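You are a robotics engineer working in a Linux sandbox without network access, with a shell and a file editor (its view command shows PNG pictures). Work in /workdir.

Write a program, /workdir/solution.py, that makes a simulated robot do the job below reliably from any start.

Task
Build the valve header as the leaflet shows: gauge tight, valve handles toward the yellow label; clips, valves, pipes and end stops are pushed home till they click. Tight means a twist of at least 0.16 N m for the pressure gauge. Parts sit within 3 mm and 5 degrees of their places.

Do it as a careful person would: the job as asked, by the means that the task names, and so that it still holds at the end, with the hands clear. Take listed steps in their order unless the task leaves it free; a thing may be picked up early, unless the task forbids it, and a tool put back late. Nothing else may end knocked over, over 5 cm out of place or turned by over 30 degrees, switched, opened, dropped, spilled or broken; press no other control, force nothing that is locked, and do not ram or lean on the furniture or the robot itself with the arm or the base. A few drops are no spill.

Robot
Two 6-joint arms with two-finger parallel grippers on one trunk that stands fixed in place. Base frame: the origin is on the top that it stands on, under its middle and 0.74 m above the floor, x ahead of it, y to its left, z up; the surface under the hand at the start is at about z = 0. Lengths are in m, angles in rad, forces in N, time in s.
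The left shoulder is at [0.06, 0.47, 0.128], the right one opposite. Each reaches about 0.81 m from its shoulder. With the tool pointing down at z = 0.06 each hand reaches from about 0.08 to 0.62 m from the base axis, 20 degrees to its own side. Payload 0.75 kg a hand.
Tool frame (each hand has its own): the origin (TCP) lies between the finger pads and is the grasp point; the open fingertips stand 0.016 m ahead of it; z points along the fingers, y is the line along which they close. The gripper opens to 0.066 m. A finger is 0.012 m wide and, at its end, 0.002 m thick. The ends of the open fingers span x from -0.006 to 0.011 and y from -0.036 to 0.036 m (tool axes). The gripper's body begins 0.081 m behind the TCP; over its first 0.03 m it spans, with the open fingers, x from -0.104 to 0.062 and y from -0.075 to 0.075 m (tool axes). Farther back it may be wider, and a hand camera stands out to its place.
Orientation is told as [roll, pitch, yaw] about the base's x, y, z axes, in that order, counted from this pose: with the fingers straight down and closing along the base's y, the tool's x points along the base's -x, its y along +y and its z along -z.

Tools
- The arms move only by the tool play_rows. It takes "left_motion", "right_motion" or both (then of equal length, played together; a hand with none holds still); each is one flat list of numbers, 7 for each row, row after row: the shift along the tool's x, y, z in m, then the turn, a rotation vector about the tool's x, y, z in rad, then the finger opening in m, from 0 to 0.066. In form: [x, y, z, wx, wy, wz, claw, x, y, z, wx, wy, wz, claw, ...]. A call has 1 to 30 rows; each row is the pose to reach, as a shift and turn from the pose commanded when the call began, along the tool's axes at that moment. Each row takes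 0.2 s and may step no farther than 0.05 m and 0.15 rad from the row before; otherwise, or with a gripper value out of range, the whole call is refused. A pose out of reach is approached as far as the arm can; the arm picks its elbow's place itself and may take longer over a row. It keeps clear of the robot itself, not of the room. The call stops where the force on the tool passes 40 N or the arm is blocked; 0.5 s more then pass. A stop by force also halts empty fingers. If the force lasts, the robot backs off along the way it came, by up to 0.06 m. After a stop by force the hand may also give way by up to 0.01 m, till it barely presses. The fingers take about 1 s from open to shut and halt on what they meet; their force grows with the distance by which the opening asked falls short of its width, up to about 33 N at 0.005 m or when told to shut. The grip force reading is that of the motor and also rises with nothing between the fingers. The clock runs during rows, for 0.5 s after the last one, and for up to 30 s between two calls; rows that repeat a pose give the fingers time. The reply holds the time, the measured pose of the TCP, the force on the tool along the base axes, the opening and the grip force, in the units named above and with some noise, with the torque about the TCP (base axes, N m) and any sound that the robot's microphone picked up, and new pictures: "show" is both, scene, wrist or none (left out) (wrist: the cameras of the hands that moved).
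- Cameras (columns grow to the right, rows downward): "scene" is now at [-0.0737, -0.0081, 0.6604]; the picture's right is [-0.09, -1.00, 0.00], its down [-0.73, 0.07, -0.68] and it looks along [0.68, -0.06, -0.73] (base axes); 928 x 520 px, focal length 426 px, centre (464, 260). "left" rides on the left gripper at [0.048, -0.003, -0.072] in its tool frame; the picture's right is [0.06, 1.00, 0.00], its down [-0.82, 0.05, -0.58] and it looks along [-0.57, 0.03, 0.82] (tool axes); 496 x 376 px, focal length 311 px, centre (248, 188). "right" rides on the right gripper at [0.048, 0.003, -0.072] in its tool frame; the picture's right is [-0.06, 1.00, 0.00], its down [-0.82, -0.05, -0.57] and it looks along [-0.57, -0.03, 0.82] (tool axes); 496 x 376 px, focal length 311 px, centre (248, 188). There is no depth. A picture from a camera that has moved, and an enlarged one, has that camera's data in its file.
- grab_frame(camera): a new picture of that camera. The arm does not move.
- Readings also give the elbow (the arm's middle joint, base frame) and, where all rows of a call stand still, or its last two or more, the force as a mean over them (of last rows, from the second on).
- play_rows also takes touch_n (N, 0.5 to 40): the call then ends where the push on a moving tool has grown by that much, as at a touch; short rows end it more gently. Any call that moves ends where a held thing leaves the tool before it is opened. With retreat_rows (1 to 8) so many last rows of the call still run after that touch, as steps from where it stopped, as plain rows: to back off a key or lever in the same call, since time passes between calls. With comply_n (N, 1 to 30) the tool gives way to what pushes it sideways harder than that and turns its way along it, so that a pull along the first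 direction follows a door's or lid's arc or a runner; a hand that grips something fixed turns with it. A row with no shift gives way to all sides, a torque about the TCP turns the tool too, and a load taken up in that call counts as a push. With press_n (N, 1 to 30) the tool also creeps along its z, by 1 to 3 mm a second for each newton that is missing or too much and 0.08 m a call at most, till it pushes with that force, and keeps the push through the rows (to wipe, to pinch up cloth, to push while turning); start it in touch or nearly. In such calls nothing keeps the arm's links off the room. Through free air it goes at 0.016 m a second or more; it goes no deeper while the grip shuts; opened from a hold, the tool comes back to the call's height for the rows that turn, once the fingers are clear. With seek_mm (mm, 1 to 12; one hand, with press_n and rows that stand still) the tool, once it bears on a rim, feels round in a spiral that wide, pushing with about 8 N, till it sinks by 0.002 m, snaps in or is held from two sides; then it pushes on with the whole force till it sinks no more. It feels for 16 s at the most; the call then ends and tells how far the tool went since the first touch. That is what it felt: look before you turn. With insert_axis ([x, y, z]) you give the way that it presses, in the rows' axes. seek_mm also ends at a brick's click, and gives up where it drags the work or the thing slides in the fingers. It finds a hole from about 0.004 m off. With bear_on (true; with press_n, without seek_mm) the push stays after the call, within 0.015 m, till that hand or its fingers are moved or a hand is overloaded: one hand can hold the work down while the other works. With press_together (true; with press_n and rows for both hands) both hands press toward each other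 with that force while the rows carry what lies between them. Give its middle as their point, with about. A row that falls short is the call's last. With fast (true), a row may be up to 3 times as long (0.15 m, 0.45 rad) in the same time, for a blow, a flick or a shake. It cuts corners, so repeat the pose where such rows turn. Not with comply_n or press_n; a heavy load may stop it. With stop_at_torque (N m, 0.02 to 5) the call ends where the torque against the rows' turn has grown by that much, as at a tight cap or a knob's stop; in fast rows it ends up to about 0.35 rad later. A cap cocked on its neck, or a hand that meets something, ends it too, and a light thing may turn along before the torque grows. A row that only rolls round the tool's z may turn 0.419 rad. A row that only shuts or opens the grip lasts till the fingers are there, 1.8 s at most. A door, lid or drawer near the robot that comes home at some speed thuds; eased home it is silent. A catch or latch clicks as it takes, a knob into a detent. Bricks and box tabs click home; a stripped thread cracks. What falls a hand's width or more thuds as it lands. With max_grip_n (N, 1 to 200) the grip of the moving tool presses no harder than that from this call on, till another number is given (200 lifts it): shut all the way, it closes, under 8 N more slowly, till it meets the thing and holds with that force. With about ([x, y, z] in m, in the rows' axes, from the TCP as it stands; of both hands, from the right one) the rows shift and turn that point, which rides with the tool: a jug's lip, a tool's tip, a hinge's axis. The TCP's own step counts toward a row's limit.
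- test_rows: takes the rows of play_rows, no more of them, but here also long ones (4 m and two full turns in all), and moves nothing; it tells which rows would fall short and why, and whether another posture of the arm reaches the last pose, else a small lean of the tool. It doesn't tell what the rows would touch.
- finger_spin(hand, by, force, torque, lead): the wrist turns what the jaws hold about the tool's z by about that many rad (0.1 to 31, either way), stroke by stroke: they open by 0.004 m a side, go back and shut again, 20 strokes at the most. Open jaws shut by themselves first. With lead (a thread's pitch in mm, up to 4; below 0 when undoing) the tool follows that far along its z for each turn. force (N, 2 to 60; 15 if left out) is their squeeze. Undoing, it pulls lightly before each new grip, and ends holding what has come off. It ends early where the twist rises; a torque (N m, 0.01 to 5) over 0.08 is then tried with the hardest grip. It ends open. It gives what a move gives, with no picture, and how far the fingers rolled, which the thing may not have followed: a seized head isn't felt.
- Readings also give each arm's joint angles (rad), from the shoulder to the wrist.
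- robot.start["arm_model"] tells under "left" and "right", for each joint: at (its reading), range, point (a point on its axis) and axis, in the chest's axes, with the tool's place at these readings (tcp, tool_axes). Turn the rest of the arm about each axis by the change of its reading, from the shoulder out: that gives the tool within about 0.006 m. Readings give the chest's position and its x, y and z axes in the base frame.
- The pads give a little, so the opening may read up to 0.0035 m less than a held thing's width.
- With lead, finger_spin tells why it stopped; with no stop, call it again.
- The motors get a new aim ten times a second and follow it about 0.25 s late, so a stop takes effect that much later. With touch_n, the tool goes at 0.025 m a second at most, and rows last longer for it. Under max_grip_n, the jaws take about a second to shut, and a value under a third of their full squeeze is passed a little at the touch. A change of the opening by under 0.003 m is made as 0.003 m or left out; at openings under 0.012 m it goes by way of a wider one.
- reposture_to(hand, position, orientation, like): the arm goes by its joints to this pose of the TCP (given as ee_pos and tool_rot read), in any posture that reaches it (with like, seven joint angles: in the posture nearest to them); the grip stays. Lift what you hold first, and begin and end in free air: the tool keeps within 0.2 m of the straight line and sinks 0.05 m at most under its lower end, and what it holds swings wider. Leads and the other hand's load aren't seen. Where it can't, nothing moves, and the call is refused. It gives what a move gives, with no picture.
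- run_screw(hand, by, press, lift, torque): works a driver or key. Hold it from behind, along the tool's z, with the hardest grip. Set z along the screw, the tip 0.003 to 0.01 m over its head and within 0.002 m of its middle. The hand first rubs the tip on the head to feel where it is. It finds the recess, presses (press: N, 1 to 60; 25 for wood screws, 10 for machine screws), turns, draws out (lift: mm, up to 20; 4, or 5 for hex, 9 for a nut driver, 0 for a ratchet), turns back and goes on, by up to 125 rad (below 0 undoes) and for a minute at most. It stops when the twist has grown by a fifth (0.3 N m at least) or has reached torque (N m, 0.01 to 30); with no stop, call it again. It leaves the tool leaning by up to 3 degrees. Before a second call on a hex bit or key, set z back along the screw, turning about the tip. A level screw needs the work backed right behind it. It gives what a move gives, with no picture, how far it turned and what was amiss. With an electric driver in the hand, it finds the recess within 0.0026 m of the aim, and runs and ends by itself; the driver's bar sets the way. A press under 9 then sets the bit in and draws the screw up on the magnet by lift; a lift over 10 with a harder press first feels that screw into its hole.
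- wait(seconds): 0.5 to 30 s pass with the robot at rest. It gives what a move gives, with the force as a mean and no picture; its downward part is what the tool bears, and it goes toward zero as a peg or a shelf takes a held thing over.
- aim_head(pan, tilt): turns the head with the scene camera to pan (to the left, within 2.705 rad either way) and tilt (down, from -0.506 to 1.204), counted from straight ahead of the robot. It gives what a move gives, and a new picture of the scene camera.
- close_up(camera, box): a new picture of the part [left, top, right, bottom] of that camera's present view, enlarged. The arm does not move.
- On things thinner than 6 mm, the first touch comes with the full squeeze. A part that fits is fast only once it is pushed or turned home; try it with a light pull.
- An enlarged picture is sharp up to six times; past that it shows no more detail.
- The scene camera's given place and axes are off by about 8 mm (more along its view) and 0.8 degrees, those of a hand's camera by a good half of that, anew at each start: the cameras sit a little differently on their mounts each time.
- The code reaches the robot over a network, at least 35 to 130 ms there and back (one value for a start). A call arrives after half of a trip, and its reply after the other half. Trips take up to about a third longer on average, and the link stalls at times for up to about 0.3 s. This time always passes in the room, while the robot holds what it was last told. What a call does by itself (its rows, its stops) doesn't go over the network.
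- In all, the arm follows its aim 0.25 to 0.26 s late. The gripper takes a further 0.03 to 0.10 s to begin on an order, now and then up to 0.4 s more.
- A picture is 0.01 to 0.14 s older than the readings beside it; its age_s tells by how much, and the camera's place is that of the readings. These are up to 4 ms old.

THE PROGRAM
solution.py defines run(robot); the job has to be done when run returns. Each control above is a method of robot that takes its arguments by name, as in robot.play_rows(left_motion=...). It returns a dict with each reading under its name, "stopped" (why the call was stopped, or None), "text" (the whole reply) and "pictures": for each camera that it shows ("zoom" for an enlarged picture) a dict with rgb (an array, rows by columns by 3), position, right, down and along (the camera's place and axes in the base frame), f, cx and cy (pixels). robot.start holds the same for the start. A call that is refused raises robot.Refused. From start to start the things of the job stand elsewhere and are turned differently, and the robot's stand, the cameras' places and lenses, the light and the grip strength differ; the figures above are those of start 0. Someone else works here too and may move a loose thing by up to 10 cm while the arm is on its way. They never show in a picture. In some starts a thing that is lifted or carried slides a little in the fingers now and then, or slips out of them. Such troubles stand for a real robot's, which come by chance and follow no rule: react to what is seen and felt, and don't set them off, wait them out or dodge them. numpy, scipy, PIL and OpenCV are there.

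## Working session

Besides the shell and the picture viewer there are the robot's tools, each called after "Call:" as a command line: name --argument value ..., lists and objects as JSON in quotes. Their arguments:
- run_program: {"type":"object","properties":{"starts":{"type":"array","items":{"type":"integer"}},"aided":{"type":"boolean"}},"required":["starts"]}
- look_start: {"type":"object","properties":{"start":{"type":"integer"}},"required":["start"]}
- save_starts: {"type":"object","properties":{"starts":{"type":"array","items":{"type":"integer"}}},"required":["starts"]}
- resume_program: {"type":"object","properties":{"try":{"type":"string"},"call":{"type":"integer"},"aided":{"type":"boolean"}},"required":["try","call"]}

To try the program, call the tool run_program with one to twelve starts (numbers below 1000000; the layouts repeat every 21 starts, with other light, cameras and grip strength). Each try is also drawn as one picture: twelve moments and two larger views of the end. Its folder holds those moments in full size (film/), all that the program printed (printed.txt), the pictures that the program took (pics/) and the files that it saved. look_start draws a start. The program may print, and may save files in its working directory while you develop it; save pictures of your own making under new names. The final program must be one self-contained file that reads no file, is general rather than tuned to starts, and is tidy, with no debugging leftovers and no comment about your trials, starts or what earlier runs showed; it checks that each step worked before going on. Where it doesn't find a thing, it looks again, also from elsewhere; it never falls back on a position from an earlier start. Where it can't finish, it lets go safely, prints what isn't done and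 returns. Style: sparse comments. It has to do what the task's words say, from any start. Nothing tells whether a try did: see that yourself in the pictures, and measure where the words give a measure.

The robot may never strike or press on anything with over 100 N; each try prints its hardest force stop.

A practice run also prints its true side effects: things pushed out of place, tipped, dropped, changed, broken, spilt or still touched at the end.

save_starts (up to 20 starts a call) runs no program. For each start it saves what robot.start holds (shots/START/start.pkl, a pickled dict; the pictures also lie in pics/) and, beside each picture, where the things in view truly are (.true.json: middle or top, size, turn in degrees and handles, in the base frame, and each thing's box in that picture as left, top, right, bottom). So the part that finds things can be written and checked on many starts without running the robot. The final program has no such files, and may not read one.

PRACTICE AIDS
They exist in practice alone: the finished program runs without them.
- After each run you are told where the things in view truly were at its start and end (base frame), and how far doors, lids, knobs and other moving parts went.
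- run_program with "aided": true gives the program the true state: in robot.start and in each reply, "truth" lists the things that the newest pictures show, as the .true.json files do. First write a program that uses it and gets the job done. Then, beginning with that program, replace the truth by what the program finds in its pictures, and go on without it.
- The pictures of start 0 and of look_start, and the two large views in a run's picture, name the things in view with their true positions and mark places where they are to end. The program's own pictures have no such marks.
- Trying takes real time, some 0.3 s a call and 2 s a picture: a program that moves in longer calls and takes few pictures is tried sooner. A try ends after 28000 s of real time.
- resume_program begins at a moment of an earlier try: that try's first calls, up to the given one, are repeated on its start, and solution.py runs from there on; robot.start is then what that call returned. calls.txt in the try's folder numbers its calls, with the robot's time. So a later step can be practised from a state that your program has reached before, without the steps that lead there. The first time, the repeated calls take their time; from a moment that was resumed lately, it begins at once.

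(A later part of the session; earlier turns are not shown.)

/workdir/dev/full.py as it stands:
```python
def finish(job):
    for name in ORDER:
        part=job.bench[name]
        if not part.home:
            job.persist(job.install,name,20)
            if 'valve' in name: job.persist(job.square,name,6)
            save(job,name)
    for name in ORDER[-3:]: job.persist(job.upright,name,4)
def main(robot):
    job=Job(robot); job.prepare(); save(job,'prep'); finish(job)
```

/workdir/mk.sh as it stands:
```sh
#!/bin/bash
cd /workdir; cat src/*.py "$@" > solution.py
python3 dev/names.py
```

```bash
cd /workdir; ./mk.sh dev/tail.py dev/full.py; cat src/i_job.py
```

```text
# ---------------------------------------------------------------- the job

ORDER = ['header', 'first clip', 'second clip', 'gauge', 'blue valve', 'white valve', 'red valve',
         'red pipe', 'white pipe', 'blue pipe', 'red stop', 'white stop', 'blue stop']
SEAT = {'header': 43.5, 'clip': 44.5, 'gauge': 18.5, 'valve': 16.5, 'pipe': 43.5, 'stop': 69.5}
SUNK = {'header': 4.5, 'clip': 4.8, 'gauge': 3.3, 'valve': 11., 'pipe': 11., 'stop': 11.}
HOVER, TAPS = 6., 9


class Job:
    def __init__(self, robot):
        self.robot, self.bench = robot, Bench()
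        self.hands = [Hand(robot, side) for side in (LEFT, RIGHT)]
        self.hands[0].other, self.hands[1].other = self.hands[::-1]
        self.eyes = Eyes(robot, self.bench, self.hands)
        self.current = None

    def travel(self, hand, T, opening=None):
        q, room = hand.solve(T)
        if room < -.05:
            raise Trouble('out of reach')
        obstacles = self.bench.shape(hand.held) + hand.other.shape()
        hand.follow(route(hand, q, obstacles, hand.width if opening is None else opening), opening)

    def park(self, hand):
        if not hand.parked():
            self.travel(hand, park_pose(hand.side))

    def prepare(self):
        for hand in self.hands:
            hand.rest_at(inverse(hand.side, park_pose(hand.side))[0])
        self.eyes.find_bench()
        middle = self.bench.mount[:3, 3]
        for hand in self.hands:
            shots, s = [], hand.side
            for at, lean, yaw, opening in (((-60, -120, 200), (0, 0), 0, OPEN), ((-10, -40, 170), (.1, .5), .9, 44),
                                           ((0, -130, 150), (.4, .4), -.3, 28)):
                R = frame([lean[0], lean[1] * s, -1], -heading(yaw * s))
                self.travel(hand, pose(middle + np.array(at) * [1, s, 1], R), opening)
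                shots.append((self.robot.grab_frame(camera=hand.name)['pictures'][hand.name], hand.q, hand.width))
            self.eyes.calibrate(hand, shots)
            self.park(hand)

    def goals(self, part):
        bench = self.bench
        if part.kind == 'header':
            return [bench.mount @ pose(SEAT['header'] * Z)]
        if part.kind == 'clip':
            places = [bench.mount @ pose([0, y, SEAT['clip']]) for y in (-SADDLE_Y, SADDLE_Y)]
            return [T for T in places if not any(p.kind == 'clip' and p.home and norm((p.T - T)[:3, 3]) < 20 for p in bench.parts)]
        header = bench['header'].T
        if part.kind == 'gauge':
            return [header @ pose([0, STUD_Y, SEAT['gauge']])]
        kinds = ['valve', 'pipe', 'stop']
        return [header @ pose([0, SPIGOT_Y[part.colour], sum(SEAT[k] for k in kinds[:kinds.index(part.kind) + 1])])]

    def planner(self, part):
        """The plan for the part that is being fitted; any other is only set aside."""
        if part is self.current:
            goals = self.goals(part)
        else:
            foot = np.r_[part.centre()[:2], apply(part.T, part.skin)[:, 2].min()]
            wanted = foot if self.current is None or self.current.T is None else self.current.centre()
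            spots = [spot for spot, *_ in free_spots(self.bench, part) if norm(spot - foot) > 70 and norm(spot - wanted) > 130]
            goals = [shifted(part.T, spot - foot) for spot in spots]
        return Planner(self.bench, self.hands, part, goals, [goals[0] @ FLIP] * (part.kind == 'header'))

    def choose(self, part):
        """The plan for the part, or for a loose neighbour without which it is much easier to take."""
        plan = self.planner(part).pick()
        options = [(plan.cost, plan)]
        loose = [p for p in self.bench.parts if p is not part and not p.home and p.T is not None and plan.cost > HARD]
        apart = lambda p: p.shape.at(p.T).distance(apply(part.T, part.skin)).min()
        for other in sorted(loose, key=apart)[:3]:
            aside, T = self.planner(other).pick(), other.T
            anyway = 90 + apart(other) if apart(other) < 70 else np.inf
            other.T = None
            options.append((REGRIP + aside.cost + min(self.planner(part).pick().cost, anyway), aside))
            other.T = T
        cost, plan = min(options, key=lambda option: option[0])
        if not np.isfinite(cost):
            part.doubt()
            raise Trouble(f'the {part.name} cannot be taken as it lies')
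        return plan

    def opening(self, hand, tool, width, part):
        """How wide the fingers can open round a part without touching its neighbours."""
        q = hand.solve(np.array([tool @ pose(-back * Z) for back in (0, 10, 25)]))[0]
        others = self.bench.shape(part)
        choices = np.minimum(width + np.linspace(SPARE, SNUG, 3), OPEN)
        return max(choices, key=lambda w: clearance(others, hand.points(q, w), RADII + WARY, 1).min() + w / 6)

    def take(self, plan):
        hand, part = plan.hand, plan.part
        self.park(hand.other)
        part.failed.append((hand.side, part.T @ plan.grip))
        self.grasp(hand, part, plan.grip, plan.width, 3.5 if plan.way is None else 6.5)
        return hand

    def drag(self, plan):
        hand = self.take(plan)
        hand.follow(hand.solve(np.array([shifted(hand.pose(), v) for v in plan.way]))[0])
        self.release(hand)
        plan.part.failed = []
        plan.part.forget()
        self.clear()

    def pick(self, plan):
        hand, part = self.take(plan), plan.part
        self.raise_part(hand)
        self.check_hold(hand)
        hand.firm, part.failed, part.used = plan.firm, [], part.used + [(hand.side, plan.grip)]
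        return hand

    def sight(self, hand, part, enough):
        """Makes sure, by the hand camera, of how a loose part lies."""
        eyes, view = self.eyes, hand.view(part.centre(), part.radius + 12)
        T = eyes.spot(view, part, eyes.carried(hand), part.T, enough)
        if T is None:
            part.doubt()
            raise Trouble(f'the {part.name} is not to be seen')
        before, part.T = part.T, eyes.ends(view, part, T, eyes.carried(hand))
        if unlike(part, before, part.T) > 1:
            raise Trouble(f'the {part.name} does not lie as thought')

    def grasp(self, hand, part, G, width, over=3.5):
        self.travel(hand, part.T @ G @ pose(-BACK * Z), self.opening(hand, part.T @ G, width, part))
        for back in (BACK, 22):
            if back < BACK:
                hand.slide(part.T @ G @ pose(-back * Z), 15)
            self.eyes.locate(hand, without=None if part.home else part)
            if not part.home:
                self.sight(hand, part, .75 if back == BACK else .35)
        if hand.reach(part.T @ G, 8, 2) > 5:
            raise Trouble(f'the fingers do not get round the {part.name}')
        hand.jaws(0)
        # flat faces that are taken askew turn square to the pads
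        flat, thick = {'clip': (Y, 20), 'header': (Z, 25.4)}.get(part.kind, (0 * X, 0))
        skew = abs(G[:3, 1] @ flat) > .7
        if not (thick if skew else width) - 3.5 < hand.width + 1.2 < width + over:
            raise Trouble(f'the grip on the {part.name} missed')
        hand.held, hand.grip, hand.span = part, inv(part.T) @ hand.pose(), hand.width
        hand.grip = hand.grip @ pose((inv(hand.grip) @ G)[1, 3] * Y)
        if skew and hand.width < thick + 3:
            hand.grip = turn(swing(hand.grip[:3, 1], G[:3, 1] @ flat * flat), apply(hand.grip, PAD)) @ hand.grip

    def check_hold(self, hand):
        if hand.width < hand.span - 8:
            hand.lose()
        if hand.held is None:
            raise Trouble('it slipped out of the fingers')
        self.eyes.check_grip(hand)

    def raise_part(self, hand):
        """Lifts the gripped part; if it stays down, lets go of it and trusts the arm with less."""
        part, T = hand.held, hand.pose()
        hand.load = part.weight
        if not hand.lift(lift_of(part)) and hand.held is not None:
            if part.weight > HEAVY:
                hand.strength = max(535., min(hand.strength, hand.strain(hand.q)) - 10)
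            hand.trim[:] = 0
            hand.slide(T, 4)
            self.release(hand)
            raise Trouble('it does not come up')

    def release(self, hand, T=None):
        part = hand.held
        part.T = hand.pose() @ inv(hand.grip) if T is None else T
        hand.held, hand.load = None, 0.
        hand.jaws(self.opening(hand, hand.pose(), hand.width + 1.5, part))
        self.withdraw(hand)

    def withdraw(self, hand):
        """Draws the open fingers back from what lies between them."""
        T = hand.pose()
        back, inward = -T[:3, 2], unit((shoulder(hand.side) - T[:3, 3]) * [1, 1, 0])
        for v in (BACK * back, 35 * back, 30 * back + 15 * inward, 30 * Z, 20 * back):
            if hand.can_slide(shifted(T, v)):
                hand.slide(shifted(T, v), 10)
                break
        if hand.astray:
            hand.rest_at(hand.q)

    def bring_over(self, hand, T):
        self.travel(hand, T @ hand.grip)
        self.check_hold(hand)
        self.eyes.locate(hand)

    def put_down(self, hand, T):
        if hand.held.foot(T) > RAISED:
            self.enter(hand, T)
            return self.release(hand, T)
        self.bring_over(hand, shifted(T, lift_of(hand.held) * Z))
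        hand.slide(shifted(T, 6 * Z) @ hand.grip, 10)
        hand.slide(shifted(T, -3 * Z) @ hand.grip, 1.5, learn=False)
        hand.bear(0)
        self.release(hand)

    def align(self, hand, goal, height):
        """Brings the held part to a height over its goal; returns the tool's pose for the goal."""
        part = hand.held
        want = shifted(goal, height * Z)
        tool = want @ hand.grip
        for _ in range(3):
            hand.slide(tool, 6)
            T, _ = self.eyes.held_pose(hand, want[:3, 3], 150 if part.kind == 'header' else 35)
            if part.round:
                want = pose(want[:3, 3], frame(want[:3, 2], T[:3, 0]))
            v, w = gap(T, want)
            tool = want @ inv(T) @ hand.pose()
            if norm(v[:2]) < 1.3 and abs(v[2]) < 3 and norm(w) < 1.5 * DEG:
                break
        return shifted(tool, -height * Z)

    def feel(self, hand, tool, missed):
        """Taps the held part on the rim of its seat, each time where the seat most likely is, till it sinks in."""
        part, kind = hand.held, hand.held.kind
        depth, slack = DEPTH[kind], {'header': (1.2, 9, 1), 'clip': (1.4, 1.1, 1)}.get(kind, (1, 1, 1))
        where = lambda: ((hand.pose() - tool) @ inv(hand.grip))[:3, 3]
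        spots = np.mgrid[-4:4.1:.4, -4:4.1:.4, :1].reshape(3, -1).T
        fits = lambda at, within: np.exp(-np.sum(((spots - at[..., None, :] * [1, 1, 0]) / within) ** 2, -1))
        odds, drift, top = fits(np.zeros(3), (3, 1.9, 1) if part.round else 2.2), np.zeros(3), depth + 4
        for at in missed:
            odds *= 1 - .5 * fits(at, 1.4 * np.array(slack))
        for _ in range(TAPS // 2 if part.round else TAPS):
            aim = spots[(fits(spots, slack) @ odds).argmax()]
            low = shifted(tool, aim - drift + (depth - 7) * Z)
            hand.tap(low, tool[2, 3] + top, 4.5 * part.round)
            at = where()
            if kind == 'clip' and at[2] > depth - 3:
                hand.wriggle(low, (low @ inv(hand.grip))[:3, 3])
            if where()[2] < depth - 3:
                return True
            odds *= 1 - .9 * fits(at, slack)
            missed.append(at)
            if kind == 'clip':
                between_ribs = fits(at, (1.6, 99, 1))
                odds *= .2 + (between_ribs if at[2] < depth + 1.5 else 1 - between_ribs)
            drift += np.clip((at - aim) * [.4, .4, 0], -.5, .5)
            top = (hand.pose() - tool)[2, 3] + 3.5

    def sway(self, colour, p):
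        """How far the leaning stack of a colour has taken a point aside."""
        for part in self.bench.parts:
            if part.home and part.colour:
                part.T = self.goals(part)[0]
        valve = self.bench[colour + ' valve']
        own = apply(inv(valve.T), p)
        self.eyes.leans()
        return (apply(valve.T, own) - p) * [1, 1, 0]

    def enter(self, hand, goal):
        """Lowers the held part into its seat; returns the tool's pose for the goal."""
        part, missed = hand.held, []
        for _ in range(6 if part.round else 3):
            aside = self.sway(part.colour, goal[:3, 3] + DEPTH[part.kind] * Z) if part.round else 0 * Z
            self.bring_over(hand, shifted(goal, aside + lift_of(part) * Z))
            tool = self.align(hand, shifted(goal, aside), DEPTH[part.kind] + HOVER)
            height = lambda: (hand.pose() - tool)[2, 3]
            if self.feel(hand, tool, missed):
                hand.slide(shifted(hand.pose(), -(height() + 1) * Z), 2.5, learn=False)
                if height() < SUNK[part.kind]:
                    return shifted(tool, -aside)
            hand.slide(shifted(hand.pose(), (lift_of(part) - height()) * Z), 4)
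            if part.round:
                hand.rise(30)
        raise Trouble('it does not go in')

    def push(self, hand, lowest):
        """Pushes down ever harder till something snaps, or till the tool has sunk too far."""
        force = 7.
        for reading in (23, 30, 34, 37, 42, None):
            if 'snap' in hand.heard or hand.pose()[2, 3] < lowest or hand.bear(force) or reading is None:
                break
            force += np.clip((reading - hand.force[2]) / 1.45, 1.5, 10)
        hand.bear(0)
        return 'snap' in hand.heard

    def press(self, part):
        """Presses a part home with the tips of the shut fingers."""
        top = apply(part.T, part.skin)[:, 2].max()
        tip = np.r_[part.T[:2, 3], top]
        turns = [rot(lean * DEG * heading(a)) @ rot(yaw * Z) @ DOWN for lean in (0, 10, 20)
                 for a in np.arange(0, 2 * PI, PI / 4 if lean else 7) for yaw in np.arange(0, 2 * PI, PI / 6)]
        tools = np.array([pose(tip - R @ TIP, R) for R in turns])
        planner = self.planner(part)
        cost = np.array([planner.rate(h, tools, np.full(len(tools), -SNUG), True, purpose=LIFT) for h in self.hands]) + 8 * (1 + tools[:, 2, 2])
        if not np.isfinite(cost.min()):
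            return False
        h, i = np.unravel_index(cost.argmin(), cost.shape)
        hand, tool = self.hands[h], tools[i]
        hand.heard = ''
        self.park(hand.other)
        self.travel(hand, shifted(tool, 22 * Z), 0)
        self.eyes.locate(hand)
        hand.reach(shifted(tool, 5 * Z), 5)
        hand.slide(shifted(tool, -5 * Z), 1.5, learn=False)
        snapped = self.push(hand, tool[2, 3] - 16)
        part.home = part.home or snapped
        self.withdraw(hand)
        return snapped

    def screw(self, part):
        """Turns the gauge tight in half turns, holding it from above by its faces or by its rim."""
        planner, pinches, options = self.planner(part), ((22.5, 42, 1), (50, 45, 0)), []
        for hand, lean, side, (width, z, along) in itertools.product(self.hands, (0, 3, 6, 9), (-1, 1), pinches):
            pinch = apply(part.T, [.8, 0, z])
            outward = unit((pinch - shoulder(hand.side)) * [1, 1, 0])
            R = frame(np.tan(lean * DEG) * outward - Z, side * part.T[:3, along])
            tool = pose(pinch - R[:, 2] * PAD[2], R)
            q, room = hand.solve(np.array([tool @ turn(a * Z) for a in np.linspace(-LEAD_IN, PI, 9)]))
            if room.min() > .1 and np.abs(np.diff(q, axis=0)).max() < 1:
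                cost = planner.rate(hand, tool[None], np.array([OPEN]), True, purpose=LIFT)[0]
                options.append((cost + lean / 2 + width / 10, hand, tool, width))
        cost, hand, tool, width = min(options, key=lambda o: o[0], default=(np.inf,) * 4)
        if not np.isfinite(cost):
            raise Trouble('no grip to turn it with')
        self.park(hand.other)
        self.grasp(hand, part, inv(part.T) @ tool, width)
        hand.held = None
        goal, hand.heard = self.goals(part)[0], ''
        zero = hand.rolled() + gap(goal, part.T)[1][2]
        turned, tight = hand.wind(zero)
        for _ in range(2):
            if tight and np.cos(turned) < np.cos(4.5 * DEG):
                hand.unwind(zero, turned)
                turned, tight = hand.wind(zero)
        part.T, part.home = goal @ turn(-turned * Z), tight
        hand.jaws(OPEN)
        self.withdraw(hand)
        self.secure(hand.heard)
        return tight

    def secure(self, heard):
        """Presses the clips home again if more were heard to pop out than to snap back."""
        loose = heard.count('pop') - heard.count('snap')
        for name in 2 * ('first clip', 'second clip'):
            if loose > 0:
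                loose -= self.press(self.bench[name])

    def fit_part(self, hand, goal):
        part = hand.held
        hand.heard, hand.firm = '', False
        tool = self.enter(hand, goal)
        part.home = part.kind not in ('header', 'gauge') and self.push(hand, tool[2, 3] - 4)
        part.set_in = 0 if part.home else 4 if part.kind == 'gauge' else 2
        if part.round:
            self.centre(hand, tool)
        self.release(hand, goal)

    def centre(self, hand, tool):
        """Takes the tool sideways over a pose, and with it the stack that it holds."""
        for _ in range(2):
            v = (tool - hand.pose())[:3, 3] * [1, 1, 0]
            if norm(v) > .8:
                hand.slide(shifted(hand.pose(), v), .7, learn=False)

    def upright(self, stop):
        """Whether a finished stack stands straight; if not, it is set right by its end stop."""
        goal = self.goals(stop)[0]
        if norm(self.sway(stop.colour, stop.centre(goal))) < 2.2:
            return True
        hand = self.take_fitted(stop)
        self.centre(hand, pose(goal[:3, 3], stop.T[:3, :3]) @ hand.grip)
        self.release(hand, goal)
        self.park(hand)

    def square(self, valve):
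        """Whether a fitted valve's handle faces the label; if not, the valve is turned on its spigot."""
        goal, hand = self.goals(valve)[0], self.overlook(valve.centre(), 140)
        self.eyes.facing(hand, valve)
        off = gap(valve.T, goal)[1]
        if norm(off) < 3 * DEG:
            return True
        hand = self.take_fitted(valve)
        hand.slide(turn(off, goal[:3, 3]) @ hand.pose(), 3, learn=False)
        self.release(hand, goal)

    def take_fitted(self, part):
        plan = self.planner(part).pick()
        if not np.isfinite(plan.cost):
            raise Trouble('there is no room to take hold of it')
        return self.take(plan)

    def fasten(self, part):
        """Works on a part that sits in its place but is not fast yet; in the end it is taken out again."""
        part.set_in -= 1
        for hand in self.hands:
            self.park(hand)
        if not self.eyes.seated(part):
            part.set_in = 0
            raise Trouble('it does not sit in its place')
        part.home = part.kind == 'header' or (self.screw if part.kind == 'gauge' else self.press)(part)
        if not part.home:
            if not part.set_in and part.kind == 'valve':
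                part.T, part.lead = part.T @ UPEND['valve'], 0.
            raise Trouble('it is not fast')

    def advance(self, part):
        """Takes the part one step on: to its place, or to where it can be taken anew."""
        hand = next((h for h in self.hands if h.held is not None), None)
        if hand is None:
            if part.T is None:
                self.search(part)
            if part.set_in and part.foot(part.T) > RAISED:
                return self.fasten(part)
            part.set_in = 0
            plan = self.choose(part)
            if plan.way is not None:
                return self.drag(plan)
            hand = self.pick(plan)
        T, twin, final = self.planner(hand.held).put(hand, hand.firm)
        hand.grip = twin @ hand.grip
        (self.fit_part if final and hand.held is part else self.put_down)(hand, T)

    def overlook(self, p, height=240):
        """Brings a hand camera as straight over a point as it will go."""
        hand = self.hands[int(p[1] < 0)]
        self.park(hand.other)
        aside = np.c_[RNG.normal(size=(600, 2)) * 110, RNG.uniform(height, height + 90, 600)]
        tools = np.array([pose(p + v, frame(-v, RNG.normal(size=3))) for v in aside]) @ inv(hand.lens)
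        q, room = hand.solve(tools)
        free = (room > .2) & (clearance(self.bench.shape(), hand.points(q, OPEN), RADII + WARY) > 20)
        cost = np.linalg.norm(aside[:, :2], axis=1) + 30 * np.abs(q - hand.q).max(1)
        self.travel(hand, tools[np.where(free, cost, np.inf).argmin()], OPEN)
        return hand

    def search(self, part):
        """Looks for a part that the head does not see with the hand cameras."""
        places = [np.array([x, side * y, 20.]) for side in (1, -1) for y in (130, 390) for x in (580, 380)]
        for p in [part.centre(T) for T in part.hints] + places:
            hand = self.overlook(p)
            self.eyes.inspect(part, self.eyes.scan([self.eyes.locate(hand)], part, self.eyes.carried(hand)), hand)
            if part.T is not None:
                return
        part.missed = []
        raise Trouble(f'the {part.name} is not to be found')

    def clear(self):
        """Takes the empty hands out of the way and looks at the bench."""
        for hand in self.hands:
            if hand.held is None:
                self.park(hand)
        self.eyes.survey()

    def recover(self):
        for hand in self.hands:
            if hand.width < hand.span - 8:
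                hand.lose()
            if hand.held is not None and not hand.load:
                self.release(hand)
            if hand.held is not None:
                try:
                    return hand.rise(25 if hand.pose()[2, 3] < 250 else 2)
                except Trouble:
                    hand.held and self.release(hand)
            if hand.astray or clearance(self.bench.shape(), hand.points(hand.q[None], hand.width), RADII)[0] < 12:
                hand.jaws(hand.width + SPARE)
                self.withdraw(hand)
        self.clear()

    def install(self, part):
        if not part.home:
            self.advance(part)
        if part.home:
            self.clear()
        return part.home

    def persist(self, step, name, times):
        """Repeats a step on a part till it is done, and sets things in order after each fault."""
        self.current, fault = self.bench[name], False
        for _ in range(times):
            try:
                if fault:
                    fault = False
                    self.recover()
                if step(self.current):
                    return
            except Exception as why:
                print(f'{name}: {why}')
                fault = True
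        raise Trouble(f'the {name} is not in its place')

    def give_up(self):
        """Sets down whatever is held and takes the hands away."""
        self.current = None
        for hand in self.hands:
            try:
                if hand.held is not None:
                    T, twin, _ = self.planner(hand.held).put(hand, True)
                    hand.grip = twin @ hand.grip
                    self.put_down(hand, T)
                self.park(hand)
            except (Trouble, self.robot.Refused) as why:
                print(f'{hand.name} hand: {why}')


def run(robot):
    job = Job(robot)
    try:
        job.prepare()
        for name in ORDER:
            job.persist(job.install, name, 20)
            if 'valve' in name:
                job.persist(job.square, name, 6)
        for name in ORDER[-3:]:
            job.persist(job.upright, name, 4)
        print('The valve header is built.')
    except (Trouble, robot.Refused) as why:
        job.give_up()
        print(f'Not done: {why}. Not fitted:', ', '.join(name for name in ORDER if not job.bench[name].home) or 'nothing')
```

Call:
run_program --starts '[400,402,405,409,411,416,419,407]'

```text
start 400: the program ran to its end; ended at 1435 s after 797 calls; force stops 0; side effects: none; picture: runs/073_start400/film.png
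truly, at the start (base frame, m): brass header middle [0.598, -0.046, 0.037], turned -62.0 degrees; saddle clip middle [0.577, -0.353, 0.024], turned -30.0 degrees; saddle clip middle [0.592, 0.163, 0.024], turned -121.0 degrees; pressure gauge middle [0.608, 0.233, 0.025], turned -43.0 degrees; red push-fit valve middle [0.545, -0.236, 0.024], turned -165.0 degrees; white push-fit valve middle [0.508, -0.343, 0.024], turned 70.0 degrees; blue push-fit valve middle [0.312, -0.276, 0.021], turned -145.0 degrees; red pipe length middle [0.52, 0.185, 0.057], turned 90.0 degrees; white pipe length middle [0.445, 0.185, 0.057], turned 90.0 degrees; blue pipe length middle [0.37, 0.185, 0.057], turned 90.0 degrees; red end stop middle [0.458, -0.373, 0.025], turned -87.0 degrees; white end stop middle [0.485, 0.283, 0.025], turned 134.0 degrees; blue end stop middle [0.435, -0.433, 0.011], turned 125.0 degrees; leaflet middle [0.199, -0.009, 0.133], turned 92.0 degrees; header mount middle [0.425, -0.05, 0.042], turned 90.0 degrees; valve header board middle [0.485, -0.05, 0.016], turned 90.0 degrees
truly, at the end (base frame, m): brass header middle [0.423, -0.057, 0.066], turned 90.0 degrees; saddle clip middle [0.424, -0.174, 0.068], turned -90.0 degrees; saddle clip middle [0.424, 0.076, 0.068], turned -90.0 degrees; pressure gauge middle [0.423, 0.038, 0.107], turned 90.0 degrees; red push-fit valve middle [0.43, -0.126, 0.105], turned 90.0 degrees; white push-fit valve middle [0.43, -0.071, 0.105], turned 90.0 degrees; blue push-fit valve middle [0.43, -0.016, 0.105], turned 89.0 degrees; red pipe length middle [0.423, -0.126, 0.16], turned 150.0 degrees; white pipe length middle [0.424, -0.071, 0.16], turned 135.0 degrees; blue pipe length middle [0.424, -0.016,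 0.16], turned 150.0 degrees; red end stop middle [0.423, -0.126, 0.198], turned -28.0 degrees; white end stop middle [0.424, -0.071, 0.198], turned 119.0 degrees; blue end stop middle [0.424, -0.016, 0.198], turned 54.0 degrees; scrap tray middle [0.3, 0.395, 0.013], turned 90.0 degrees

start 402: the program ran to its end; ended at 2355 s after 1288 calls; force stops 1, the hardest at 56 N; side effects: none; picture: runs/073_start402/film.png
truly, at the start (base frame, m): brass header middle [0.602, -0.031, 0.039], turned -97.0 degrees; saddle clip middle [0.505, -0.343, 0.024], turned 177.0 degrees; saddle clip middle [0.552, 0.254, 0.024], turned 165.0 degrees; pressure gauge middle [0.58, 0.166, 0.025], turned -101.0 degrees; red push-fit valve middle [0.462, -0.308, 0.024], turned -64.0 degrees; white push-fit valve middle [0.594, -0.325, 0.024], turned 47.0 degrees; blue push-fit valve middle [0.306, -0.13, 0.019], turned 148.0 degrees; red pipe length middle [0.52, 0.185, 0.057], turned 90.0 degrees; white pipe length middle [0.445, 0.185, 0.057], turned 90.0 degrees; blue pipe length middle [0.37, 0.185, 0.057], turned 90.0 degrees; red end stop middle [0.395, -0.444, 0.011], turned 89.0 degrees; white end stop middle [0.528, 0.355, 0.011], turned -92.0 degrees; blue end stop middle [0.665, -0.264, 0.012], turned 93.0 degrees; leaflet middle [0.176, -0.058, 0.133], turned 87.0 degrees; header mount middle [0.425, -0.05, 0.042], turned 90.0 degrees; valve header board middle [0.485, -0.05, 0.016], turned 90.0 degrees
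truly, at the end (base frame, m): brass header middle [0.424, -0.058, 0.066], turned 90.0 degrees; saddle clip middle [0.425, -0.174, 0.068], turned -90.0 degrees; saddle clip middle [0.423, 0.076, 0.068], turned 90.0 degrees; pressure gauge middle [0.423, 0.037, 0.107], turned 89.0 degrees; red push-fit valve middle [0.431, -0.127, 0.105], turned 90.0 degrees; white push-fit valve middle [0.431, -0.071, 0.105], turned 91.0 degrees; blue push-fit valve middle [0.43, -0.017, 0.105], turned 91.0 degrees; red pipe length middle [0.424, -0.127, 0.16], turned 119.0 degrees; white pipe length middle [0.423, -0.071, 0.161], turned 135.0 degrees; blue pipe length middle [0.423, -0.017, 0.16], turned 149.0 degrees; red end stop middle [0.424, -0.127, 0.198], turned 131.0 degrees; white end stop middle [0.423, -0.071, 0.198], turned -63.0 degrees; blue end stop middle [0.423, -0.017, 0.198], turned 31.0 degrees; scrap tray middle [0.3, 0.395, 0.013], turned 90.0 degrees

start 405: the program ran to its end; ended at 1349 s after 758 calls; force stops 0; side effects: none; picture: runs/073_start405/film.png
truly, at the start (base frame, m): brass header middle [0.612, -0.021, 0.039], turned -71.0 degrees; saddle clip middle [0.48, -0.338, 0.024], turned -6.0 degrees; saddle clip middle [0.369, 0.25, 0.024], turned -40.0 degrees; pressure gauge middle [0.579, 0.245, 0.025], turned -124.0 degrees; red push-fit valve middle [0.64, -0.354, 0.024], turned 6.0 degrees; white push-fit valve middle [0.436, -0.314, 0.024], turned 103.0 degrees; blue push-fit valve middle [0.309, -0.241, 0.02], turned 142.0 degrees; red pipe length middle [0.52, 0.185, 0.057], turned 90.0 degrees; white pipe length middle [0.445, 0.185, 0.057], turned 90.0 degrees; blue pipe length middle [0.37, 0.185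, 0.057], turned 90.0 degrees; red end stop middle [0.561, -0.38, 0.025], turned 157.0 degrees; white end stop middle [0.53, 0.337, 0.011], turned 172.0 degrees; blue end stop middle [0.357, -0.426, 0.011], turned 57.0 degrees; leaflet middle [0.166, -0.066, 0.133], turned 91.0 degrees; header mount middle [0.425, -0.05, 0.042], turned 90.0 degrees; valve header board middle [0.485, -0.05, 0.016], turned 90.0 degrees
truly, at the end (base frame, m): brass header middle [0.424, -0.058, 0.066], turned 90.0 degrees; saddle clip middle [0.424, -0.174, 0.068], turned 90.0 degrees; saddle clip middle [0.424, 0.076, 0.068], turned -91.0 degrees; pressure gauge middle [0.424, 0.037, 0.107], turned 90.0 degrees; red push-fit valve middle [0.431, -0.127, 0.105], turned 90.0 degrees; white push-fit valve middle [0.43, -0.072, 0.105], turned 89.0 degrees; blue push-fit valve middle [0.43, -0.018, 0.105], turned 90.0 degrees; red pipe length middle [0.423, -0.127, 0.16], turned 121.0 degrees; white pipe length middle [0.423, -0.072, 0.161], turned 135.0 degrees; blue pipe length middle [0.423, -0.019, 0.161], turned 149.0 degrees; red end stop middle [0.423, -0.128, 0.198], turned -155.0 degrees; white end stop middle [0.422, -0.072, 0.198], turned 155.0 degrees; blue end stop middle [0.423, -0.02, 0.198], turned -19.0 degrees; scrap tray middle [0.3, 0.395, 0.013], turned 90.0 degrees

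start 409: the program ran to its end; ended at 1457 s after 774 calls; force stops 0; side effects: none; picture: runs/073_start409/film.png
truly, at the start (base frame, m): brass header middle [0.629, -0.014, 0.039], turned -99.0 degrees; saddle clip middle [0.452, -0.242, 0.024], turned -57.0 degrees; saddle clip middle [0.599, 0.246, 0.024], turned 175.0 degrees; pressure gauge middle [0.585, 0.19, 0.025], turned -117.0 degrees; red push-fit valve middle [0.387, -0.255, 0.024], turned -75.0 degrees; white push-fit valve middle [0.561, -0.248, 0.024], turned 127.0 degrees; blue push-fit valve middle [0.331, -0.124, 0.024], turned 80.0 degrees; red pipe length middle [0.52, 0.285, 0.057], turned 90.0 degrees; white pipe length middle [0.445, 0.285, 0.057], turned 90.0 degrees; blue pipe length middle [0.37, 0.285, 0.057], turned 90.0 degrees; red end stop middle [0.445, -0.313, 0.011], turned -26.0 degrees; white end stop middle [0.53, 0.378, 0.025], turned -107.0 degrees; blue end stop middle [0.253, -0.349, 0.012], turned -41.0 degrees; leaflet middle [0.173, 0.05, 0.133], turned 93.0 degrees; header mount middle [0.425, 0.05, 0.042], turned 90.0 degrees; valve header board middle [0.485, 0.05, 0.016], turned 90.0 degrees
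truly, at the end (base frame, m): brass header middle [0.423, 0.043, 0.066], turned 90.0 degrees; saddle clip middle [0.424, -0.074, 0.068], turned -90.0 degrees; saddle clip middle [0.424, 0.176, 0.068], turned 90.0 degrees; pressure gauge middle [0.423, 0.138, 0.107], turned 89.0 degrees; red push-fit valve middle [0.43, -0.026, 0.105], turned 90.0 degrees; white push-fit valve middle [0.431, 0.029, 0.105], turned 90.0 degrees; blue push-fit valve middle [0.43, 0.084, 0.105], turned 91.0 degrees; red pipe length middle [0.423, -0.027, 0.16], turned 120.0 degrees; white pipe length middle [0.424, 0.029, 0.16], turned 149.0 degrees; blue pipe length middle [0.423, 0.083, 0.16], turned -165.0 degrees; red end stop middle [0.423, -0.027, 0.198], turned -40.0 degrees; white end stop middle [0.424, 0.029, 0.198], turned -121.0 degrees; blue end stop middle [0.423, 0.083, 0.198], turned -149.0 degrees; scrap tray middle [0.3, 0.495, 0.013], turned 90.0 degrees

start 411: the program ran to its end; ended at 1235 s after 700 calls; force stops 0; side effects: none; picture: runs/073_start411/film.png
truly, at the start (base frame, m): brass header middle [0.615, -0.001, 0.039], turned -97.0 degrees; saddle clip middle [0.621, -0.244, 0.024], turned -169.0 degrees; saddle clip middle [0.6, 0.19, 0.024], turned 90.0 degrees; pressure gauge middle [0.635, 0.252, 0.025], turned -42.0 degrees; red push-fit valve middle [0.515, -0.311, 0.025], turned 82.0 degrees; white push-fit valve middle [0.515, -0.242, 0.024], turned -119.0 degrees; blue push-fit valve middle [0.344, -0.251, 0.024], turned -155.0 degrees; red pipe length middle [0.52, 0.185, 0.057], turned 90.0 degrees; white pipe length middle [0.445, 0.185, 0.057], turned 90.0 degrees; blue pipe length middle [0.37, 0.185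, 0.057], turned 90.0 degrees; red end stop middle [0.671, -0.313, 0.011], turned -117.0 degrees; white end stop middle [0.526, 0.237, 0.025], turned 19.0 degrees; blue end stop middle [0.539, -0.374, 0.025], turned -83.0 degrees; leaflet middle [0.187, -0.023, 0.133], turned 87.0 degrees; header mount middle [0.425, -0.05, 0.042], turned 90.0 degrees; valve header board middle [0.485, -0.05, 0.016], turned 90.0 degrees
truly, at the end (base frame, m): brass header middle [0.424, -0.059, 0.066], turned 90.0 degrees; saddle clip middle [0.425, -0.174, 0.068], turned -89.0 degrees; saddle clip middle [0.424, 0.076, 0.068], turned 90.0 degrees; pressure gauge middle [0.423, 0.036, 0.107], turned 90.0 degrees; red push-fit valve middle [0.431, -0.128, 0.105], turned 91.0 degrees; white push-fit valve middle [0.431, -0.072, 0.105], turned 91.0 degrees; blue push-fit valve middle [0.431, -0.018, 0.105], turned 90.0 degrees; red pipe length middle [0.424, -0.128, 0.16], turned 150.0 degrees; white pipe length middle [0.424, -0.072, 0.16], turned 135.0 degrees; blue pipe length middle [0.424, -0.017, 0.16], turned 165.0 degrees; red end stop middle [0.424, -0.127, 0.198], turned -119.0 degrees; white end stop middle [0.424, -0.072, 0.198], turned 19.0 degrees; blue end stop middle [0.424, -0.017, 0.198], turned -23.0 degrees; scrap tray middle [0.3, 0.395, 0.013], turned 90.0 degrees

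start 416: the program ran to its end; ended at 1150 s after 659 calls; force stops 0; side effects: none; picture: runs/073_start416/film.png
truly, at the start (base frame, m): brass header middle [0.61, 0.007, 0.039], turned -84.0 degrees; saddle clip middle [0.606, -0.32, 0.024], turned -69.0 degrees; saddle clip middle [0.628, 0.236, 0.024], turned 1.0 degrees; pressure gauge middle [0.533, 0.24, 0.025], turned -169.0 degrees; red push-fit valve middle [0.45, -0.344, 0.024], turned 69.0 degrees; white push-fit valve middle [0.635, -0.26, 0.024], turned 42.0 degrees; blue push-fit valve middle [0.33, -0.219, 0.024], turned 86.0 degrees; red pipe length middle [0.52, 0.185, 0.057], turned 90.0 degrees; white pipe length middle [0.445, 0.185, 0.057], turned 90.0 degrees; blue pipe length middle [0.37, 0.185, 0.057], turned 90.0 degrees; red end stop middle [0.683, -0.218, 0.011], turned 80.0 degrees; white end stop middle [0.417, 0.254, 0.025], turned -84.0 degrees; blue end stop middle [0.607, -0.39, 0.025], turned 72.0 degrees; leaflet middle [0.181, -0.056, 0.133], turned 92.0 degrees; header mount middle [0.425, -0.05, 0.042], turned 90.0 degrees; valve header board middle [0.485, -0.05, 0.016], turned 90.0 degrees
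truly, at the end (base frame, m): brass header middle [0.424, -0.057, 0.066], turned 90.0 degrees; saddle clip middle [0.424, -0.174, 0.068], turned -90.0 degrees; saddle clip middle [0.424, 0.076, 0.068], turned -91.0 degrees; pressure gauge middle [0.423, 0.038, 0.107], turned 90.0 degrees; red push-fit valve middle [0.431, -0.126, 0.105], turned 89.0 degrees; white push-fit valve middle [0.431, -0.071, 0.105], turned 89.0 degrees; blue push-fit valve middle [0.431, -0.017, 0.105], turned 90.0 degrees; red pipe length middle [0.424, -0.126, 0.16], turned 150.0 degrees; white pipe length middle [0.424, -0.071, 0.16], turned 134.0 degrees; blue pipe length middle [0.424, -0.017, 0.16], turned 150.0 degrees; red end stop middle [0.425, -0.126, 0.198], turned 79.0 degrees; white end stop middle [0.424, -0.071, 0.198], turned -174.0 degrees; blue end stop middle [0.424, -0.017, 0.198], turned 102.0 degrees; scrap tray middle [0.3, 0.395, 0.013], turned 90.0 degrees

start 419: the program ran to its end; ended at 1298 s after 725 calls; force stops 0; side effects: none; picture: runs/073_start419/film.png
truly, at the start (base frame, m): brass header middle [0.566, 0.094, 0.039], turned -85.0 degrees; saddle clip middle [0.558, -0.142, 0.024], turned -71.0 degrees; saddle clip middle [0.607, 0.312, 0.024], turned -72.0 degrees; pressure gauge middle [0.537, 0.349, 0.025], turned -168.0 degrees; red push-fit valve middle [0.59, -0.241, 0.024], turned 162.0 degrees; white push-fit valve middle [0.43, -0.237, 0.024], turned 163.0 degrees; blue push-fit valve middle [0.31, -0.113, 0.02], turned 139.0 degrees; red pipe length middle [0.52, 0.285, 0.057], turned 90.0 degrees; white pipe length middle [0.445, 0.285, 0.057], turned 90.0 degrees; blue pipe length middle [0.37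, 0.285, 0.057], turned 90.0 degrees; red end stop middle [0.394, -0.327, 0.011], turned 56.0 degrees; white end stop middle [0.423, 0.454, 0.011], turned 65.0 degrees; blue end stop middle [0.529, -0.354, 0.011], turned 103.0 degrees; leaflet middle [0.167, 0.099, 0.133], turned 87.0 degrees; header mount middle [0.425, 0.05, 0.042], turned 90.0 degrees; valve header board middle [0.485, 0.05, 0.016], turned 90.0 degrees
truly, at the end (base frame, m): brass header middle [0.424, 0.042, 0.066], turned 90.0 degrees; saddle clip middle [0.425, -0.074, 0.068], turned -90.0 degrees; saddle clip middle [0.423, 0.176, 0.068], turned -90.0 degrees; pressure gauge middle [0.423, 0.137, 0.107], turned 89.0 degrees; red push-fit valve middle [0.431, -0.027, 0.105], turned 90.0 degrees; white push-fit valve middle [0.431, 0.028, 0.105], turned 90.0 degrees; blue push-fit valve middle [0.43, 0.083, 0.105], turned 91.0 degrees; red pipe length middle [0.424, -0.026, 0.16], turned 135.0 degrees; white pipe length middle [0.424, 0.028, 0.16], turned 165.0 degrees; blue pipe length middle [0.424, 0.083, 0.16], turned 75.0 degrees; red end stop middle [0.424, -0.026, 0.198], turned -20.0 degrees; white end stop middle [0.424, 0.028, 0.198], turned 65.0 degrees; blue end stop middle [0.424, 0.083, 0.198], turned -1.0 degrees; scrap tray middle [0.3, 0.495, 0.013], turned 90.0 degrees

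start 407: the program ran to its end; ended at 1381 s after 746 calls; force stops 0; side effects: none; picture: runs/073_start407/film.png
truly, at the start (base frame, m): brass header middle [0.575, 0.041, 0.039], turned 90.0 degrees; saddle clip middle [0.594, -0.251, 0.024], turned 176.0 degrees; saddle clip middle [0.567, 0.255, 0.024], turned -136.0 degrees; pressure gauge middle [0.629, 0.338, 0.025], turned -42.0 degrees; red push-fit valve middle [0.465, -0.234, 0.024], turned -92.0 degrees; white push-fit valve middle [0.625, -0.164, 0.024], turned -180.0 degrees; blue push-fit valve middle [0.332, -0.026, 0.024], turned 78.0 degrees; red pipe length middle [0.52, 0.285, 0.057], turned 90.0 degrees; white pipe length middle [0.445, 0.285, 0.057], turned 90.0 degrees; blue pipe length middle [0.37, 0.285, 0.057], turned 90.0 degrees; red end stop middle [0.521, -0.336, 0.011], turned -3.0 degrees; white end stop middle [0.391, 0.392, 0.025], turned -123.0 degrees; blue end stop middle [0.609, -0.312, 0.011], turned -119.0 degrees; leaflet middle [0.172, 0.031, 0.133], turned 90.0 degrees; header mount middle [0.425, 0.05, 0.042], turned 90.0 degrees; valve header board middle [0.485, 0.05, 0.016], turned 90.0 degrees
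truly, at the end (base frame, m): brass header middle [0.425, 0.042, 0.066], turned 90.0 degrees; saddle clip middle [0.425, -0.075, 0.068], turned -90.0 degrees; saddle clip middle [0.425, 0.175, 0.068], turned -90.0 degrees; pressure gauge middle [0.425, 0.137, 0.107], turned 89.0 degrees; red push-fit valve middle [0.432, -0.027, 0.105], turned 90.0 degrees; white push-fit valve middle [0.432, 0.028, 0.105], turned 90.0 degrees; blue push-fit valve middle [0.432, 0.083, 0.105], turned 91.0 degrees; red pipe length middle [0.425, -0.027, 0.16], turned 120.0 degrees; white pipe length middle [0.425, 0.028, 0.16], turned 149.0 degrees; blue pipe length middle [0.424, 0.083, 0.16], turned 173.0 degrees; red end stop middle [0.425, -0.027, 0.198], turned 50.0 degrees; white end stop middle [0.425, 0.028, 0.198], turned -123.0 degrees; blue end stop middle [0.424, 0.083, 0.198], turned -120.0 degrees; scrap tray middle [0.3, 0.495, 0.013], turned 90.0 degrees
```

```bash
cd /workdir; ls runs | tail -10; dev/F 073 14; ls runs/073_start402 | head -30; cat runs/073_start402/printed.txt | tail -20
```

```text
072_start320
072_start321
073_start400
073_start402
073_start405
073_start407
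073_start409
073_start411
073_start416
073_start419
== 073_start400 [797] END t=1433 real=2445 robot=2009
[215]    ! play_rows stopped in row 5 (left hand): the held thing left the tool; the commanded pose is now the measured one []
[215] PRINT gauge: it slipped out of the fingers
[463]    ! play_rows stopped in row 22 (right hand): the held thing left the tool; the commanded pose is now the measured one []
[463] PRINT white valve: stopped in row 22 (right hand): the held thing left the tool; the commanded pose is now the measured one
[654] NOTE feel white pipe False 4
taps: he1 he1 fc2 sc3 ga1 bv2 wv1 rv1 rp1 wp4! wp1 bp1 rs1 ws1 bs1 
== 073_start402 [1288] END t=2353 real=3217 robot=2709
[33] PRINT header: the header does not lie as thought
[471] PRINT gauge: it is not fast
[482] NOTE seated gauge None 0.43 0.03 [1.4 0.5 1.7][ 0.6 -1.7  0.2] False
[482] PRINT gauge: it does not sit in its place
[513] PRINT gauge: the gauge is not to be found
[546] PRINT gauge: the gauge is not to be found
[579] PRINT gauge: the gauge is not to be found
[611] PRINT gauge: the gauge is not to be found
[645] PRINT gauge: the gauge is not to be found
[675] PRINT gauge: the gauge is not to be found
[731]    ! play_rows stopped in row 4 (right hand): the force on the tool passed its limit at 56 N (the readings are from after th
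[731] PRINT gauge: stopped in row 4 (right hand): the force on the tool passed its limit at 56 N (the readings are from after the 
[742] PRINT gauge: the gauge does not lie as thought
[1179] NOTE feel red stop False 4
taps: he1 fc1 sc1 ga2 ga1 bv1 wv1 rv1 rp1 wp1 bp1 rs4! rs3 ws1 bs1 
== 073_start405 [758] END t=1348 real=2243 robot=1841
[184] NOTE feel gauge False 9
[205]    ! play_rows  ['heard: thud']
[208] NOTE seated gauge None 0.49 0.05 [ 2.1 -3.9 -1.7][-5.7 -3.7 -2.3] False
[208] PRINT gauge: it does not sit in its place
[228] PRINT gauge: it does not come up
[480] PRINT red valve: the red valve does not lie as thought
taps: he1 fc3 sc1 ga9! ga9 ga2 bv1 wv1 rv1 rp2 wp1 bp1 rs1 ws1 bs2 
== 073_start407 [746] END t=1379 real=2220 robot=1826
[36] PRINT header: the header is not to be seen
[51] PRINT header: the grip on the header missed
[205] NOTE feel gauge False 9
[345]    ! play_rows stopped in row 6 (left hand): the held thing left the tool; the commanded pose is now the measured one []
[345] PRINT blue valve: it slipped out of the fingers
[418]    ! play_rows stopped in row 6 (right hand): the held thing left the tool; the commanded pose is now the measured one []
[418] PRINT white valve: it slipped out of the fingers
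taps: he1 fc1 sc2 ga9! ga2 bv1 wv2 rv1 rp1 wp1 bp1 rs1 ws1 bs1 
== 073_start409 [774] END t=1456 real=2313 robot=1925
[52] PRINT header: the header does not lie as thought
[59] PRINT header: the header does not lie as thought
[449] PRINT white valve: the white valve is not to be seen
[456] PRINT white valve: the white valve is not to be seen
[750] NOTE feel blue stop False 4
taps: he1 fc1 sc2 ga1 bv8 wv1 rv1 rp1 wp1 bp1 rs2 ws1 bs4! bs1 
== 073_start411 [700] END t=1233 real=1961 robot=1637
[208]    ! play_rows  ['heard: pop, pop']
[362] PRINT white valve: the white valve is not to be seen
[372] PRINT white valve: the white valve is not to be seen
[379] PRINT white valve: the white valve is not to be seen
[386] PRINT white valve: the white valve is not to be seen
[393] PRINT white valve: the white valve is not to be seen
[403] PRINT white valve: the white valve is not to be seen
[410] PRINT white valve: the white valve is not to be seen
taps: he1 fc1 sc1 ga1 bv1 wv1 rv1 rp1 wp1 bp1 rs1 ws1 bs1 
== 073_start416 [659] END t=1148 real=1910 robot=1617
[126] PRINT second clip: the second clip is not to be seen
taps: he1 fc2 sc1 ga2 bv1 wv1 rv1 rp1 wp1 bp1 rs3 ws1 bs1 
== 073_start419 [725] END t=1296 real=2020 robot=1627
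[35] PRINT header: the header does not lie as thought
taps: he2 fc1 sc2 ga1 bv2 wv4 rv1 rp1 wp1 bp1 rs1 ws1 bs1 
calls.txt
episodes.pkl
film
film.png
log.txt
o0000_bench.jpg
o0022_loc0.jpg
o0029_loc0.jpg
o0032_loc0.jpg
o0033_spot.jpg
o0038_loc0.jpg
o0039_spot.jpg
o0041_loc0.jpg
o0042_spot.jpg
o0054_loc0.jpg
o0055_spot.jpg
o0057_loc0.jpg
o0058_spot.jpg
o0062_grip0.jpg
o0065_grip0.jpg
o0066_loc0.jpg
o0074_loc0.jpg
o0075_spot.jpg
o0077_loc0.jpg
o0078_spot.jpg
o0082_grip0.jpg
o0085_grip0.jpg
o0086_loc0.jpg
o0089_heldA0.jpg
o0089_heldB0.jpg
```

```bash
cd /workdir; for d in runs/073*; do echo $d $(stat -c '%y' $d/log.txt | cut -c12-19) $(stat -c '%y' $d/o0000_bench.jpg | cut -c12-19); done; sed -n '/^\[4[2-9][0-9]\]/p' runs/073_start402/log.txt | cut -c1-200 | head -80
```

```text
runs/073_start400 11:51:50 11:12:15
runs/073_start402 12:04:55 11:12:23
runs/073_start405 11:48:27 11:12:16
runs/073_start407 11:48:06 11:12:19
runs/073_start409 11:49:52 11:12:28
runs/073_start411 11:44:00 11:12:32
runs/073_start416 11:43:09 11:12:28
runs/073_start419 11:44:45 11:12:16
[420]     twist -0.07 q5 2.44 -> -0.68 z 121.1
[421]     bear 0 [ 1.1 -0.5  2.2][-0.2 -0.3 -0.2] F [ 7.9 -8.1  2.7] 
[422]     jaws 66.0 -> 65.9 0.1
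[424]     jaws 0 -> 0.0 21.8
[425]     bear 2 [-0.5  0.8 -6.1][0.4 0.3 0.1] F [ 2.4 -3.6  2.3] 
[432]     twist -0.04 q5 2.45 -> -0.69 z 122.5
[433]     bear 0 [ 0.9 -0.4  0.3][-0.2 -0.2 -0.1] F [  7.9 -10.1   2.5] 
[434]     jaws 66.0 -> 65.9 0.0
[436]     jaws 0 -> 0.0 23.4
[437]     bear 2 [-0.  -0.2 -4.1][ 0.3  0.3 -0. ] F [-6.3  7.1 -1.7] 
[444]     twist -0.09 q5 2.45 -> -0.69 z 127.1
[445]     bear 0 [-0.5  0.8  3.3][ 0.   0.1 -0.1] F [-10.8  11.6  -3.6] 
[446]     jaws 66.0 -> 65.5 0.1
[448]     jaws 0 -> 0.0 16.0
[449]     bear 2 [-0.2  0.3 -2.5][0.2 0.2 0.1] F [ 2.5 -2.7  2.6] 
[456]     twist -0.04 q5 2.44 -> -0.69 z 117.9
[457]     bear 0 [ 0.8 -0.6  0. ][-0.2 -0.2 -0.1] F [ 6.8 -9.   3. ] 
[458]     jaws 66.0 -> 65.9 0.1
[460]     jaws 0 -> 0.0 24.9
[461]     bear 2 [ 0.2 -0.6 -1.8][ 0.1 -0.   0. ] F [ 0.4 -0.6  4.2] 
[468]     twist -0.07 q5 2.45 -> -0.69 z 123.2
[469]     bear 0 [ 1.  -0.3  2.4][-0.2 -0.3 -0.1] F [ 6.3 -6.6  2.4] 
[469] NOTE wound 1797.7 False
[470]     jaws 66.0 -> 65.5 0.0
[471]     slide [0.3 1.2 2.7][ 0.  -0.1 -0.5] F [-9.  10.6 -4.5] load 0.0
[471] PRINT gauge: it is not fast
[472]     jaws 77.5 -> 65.5 0.1
[473]     slide [ 0.5 -1.4 -7.5][ 0.4  0.2 -0. ] F [ 8.5 -8.8  2.5] load 0.0
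[478]   inspect blue valve 2 None False
[481]   inspect blue valve 1 None False
[482] NOTE seated gauge None 0.43 0.03 [1.4 0.5 1.7][ 0.6 -1.7  0.2] False
[482] PRINT gauge: it does not sit in its place
[486]   inspect blue valve 2 None False
[487]   inspect gauge 1 None False
[490]   inspect blue valve 1 None False
[490]   inspect gauge 0 None False
[493]   locate left 0.41 n207 [-0.4  0.3 -0.3][ 0.2 -0.3 -0. ]
[494]   inspect gauge 1 left False
[496]   locate left 0.33 n241 [-0.9  0.5 -0.1][ 0.1 -0.  -0. ]
[496]   inspect gauge 0 left False
[498]   locate left 0.41 n362 [-0.5  1.  -0.2][ 0.1 -0.2  0.1]
[498]   inspect gauge 0 left False
```

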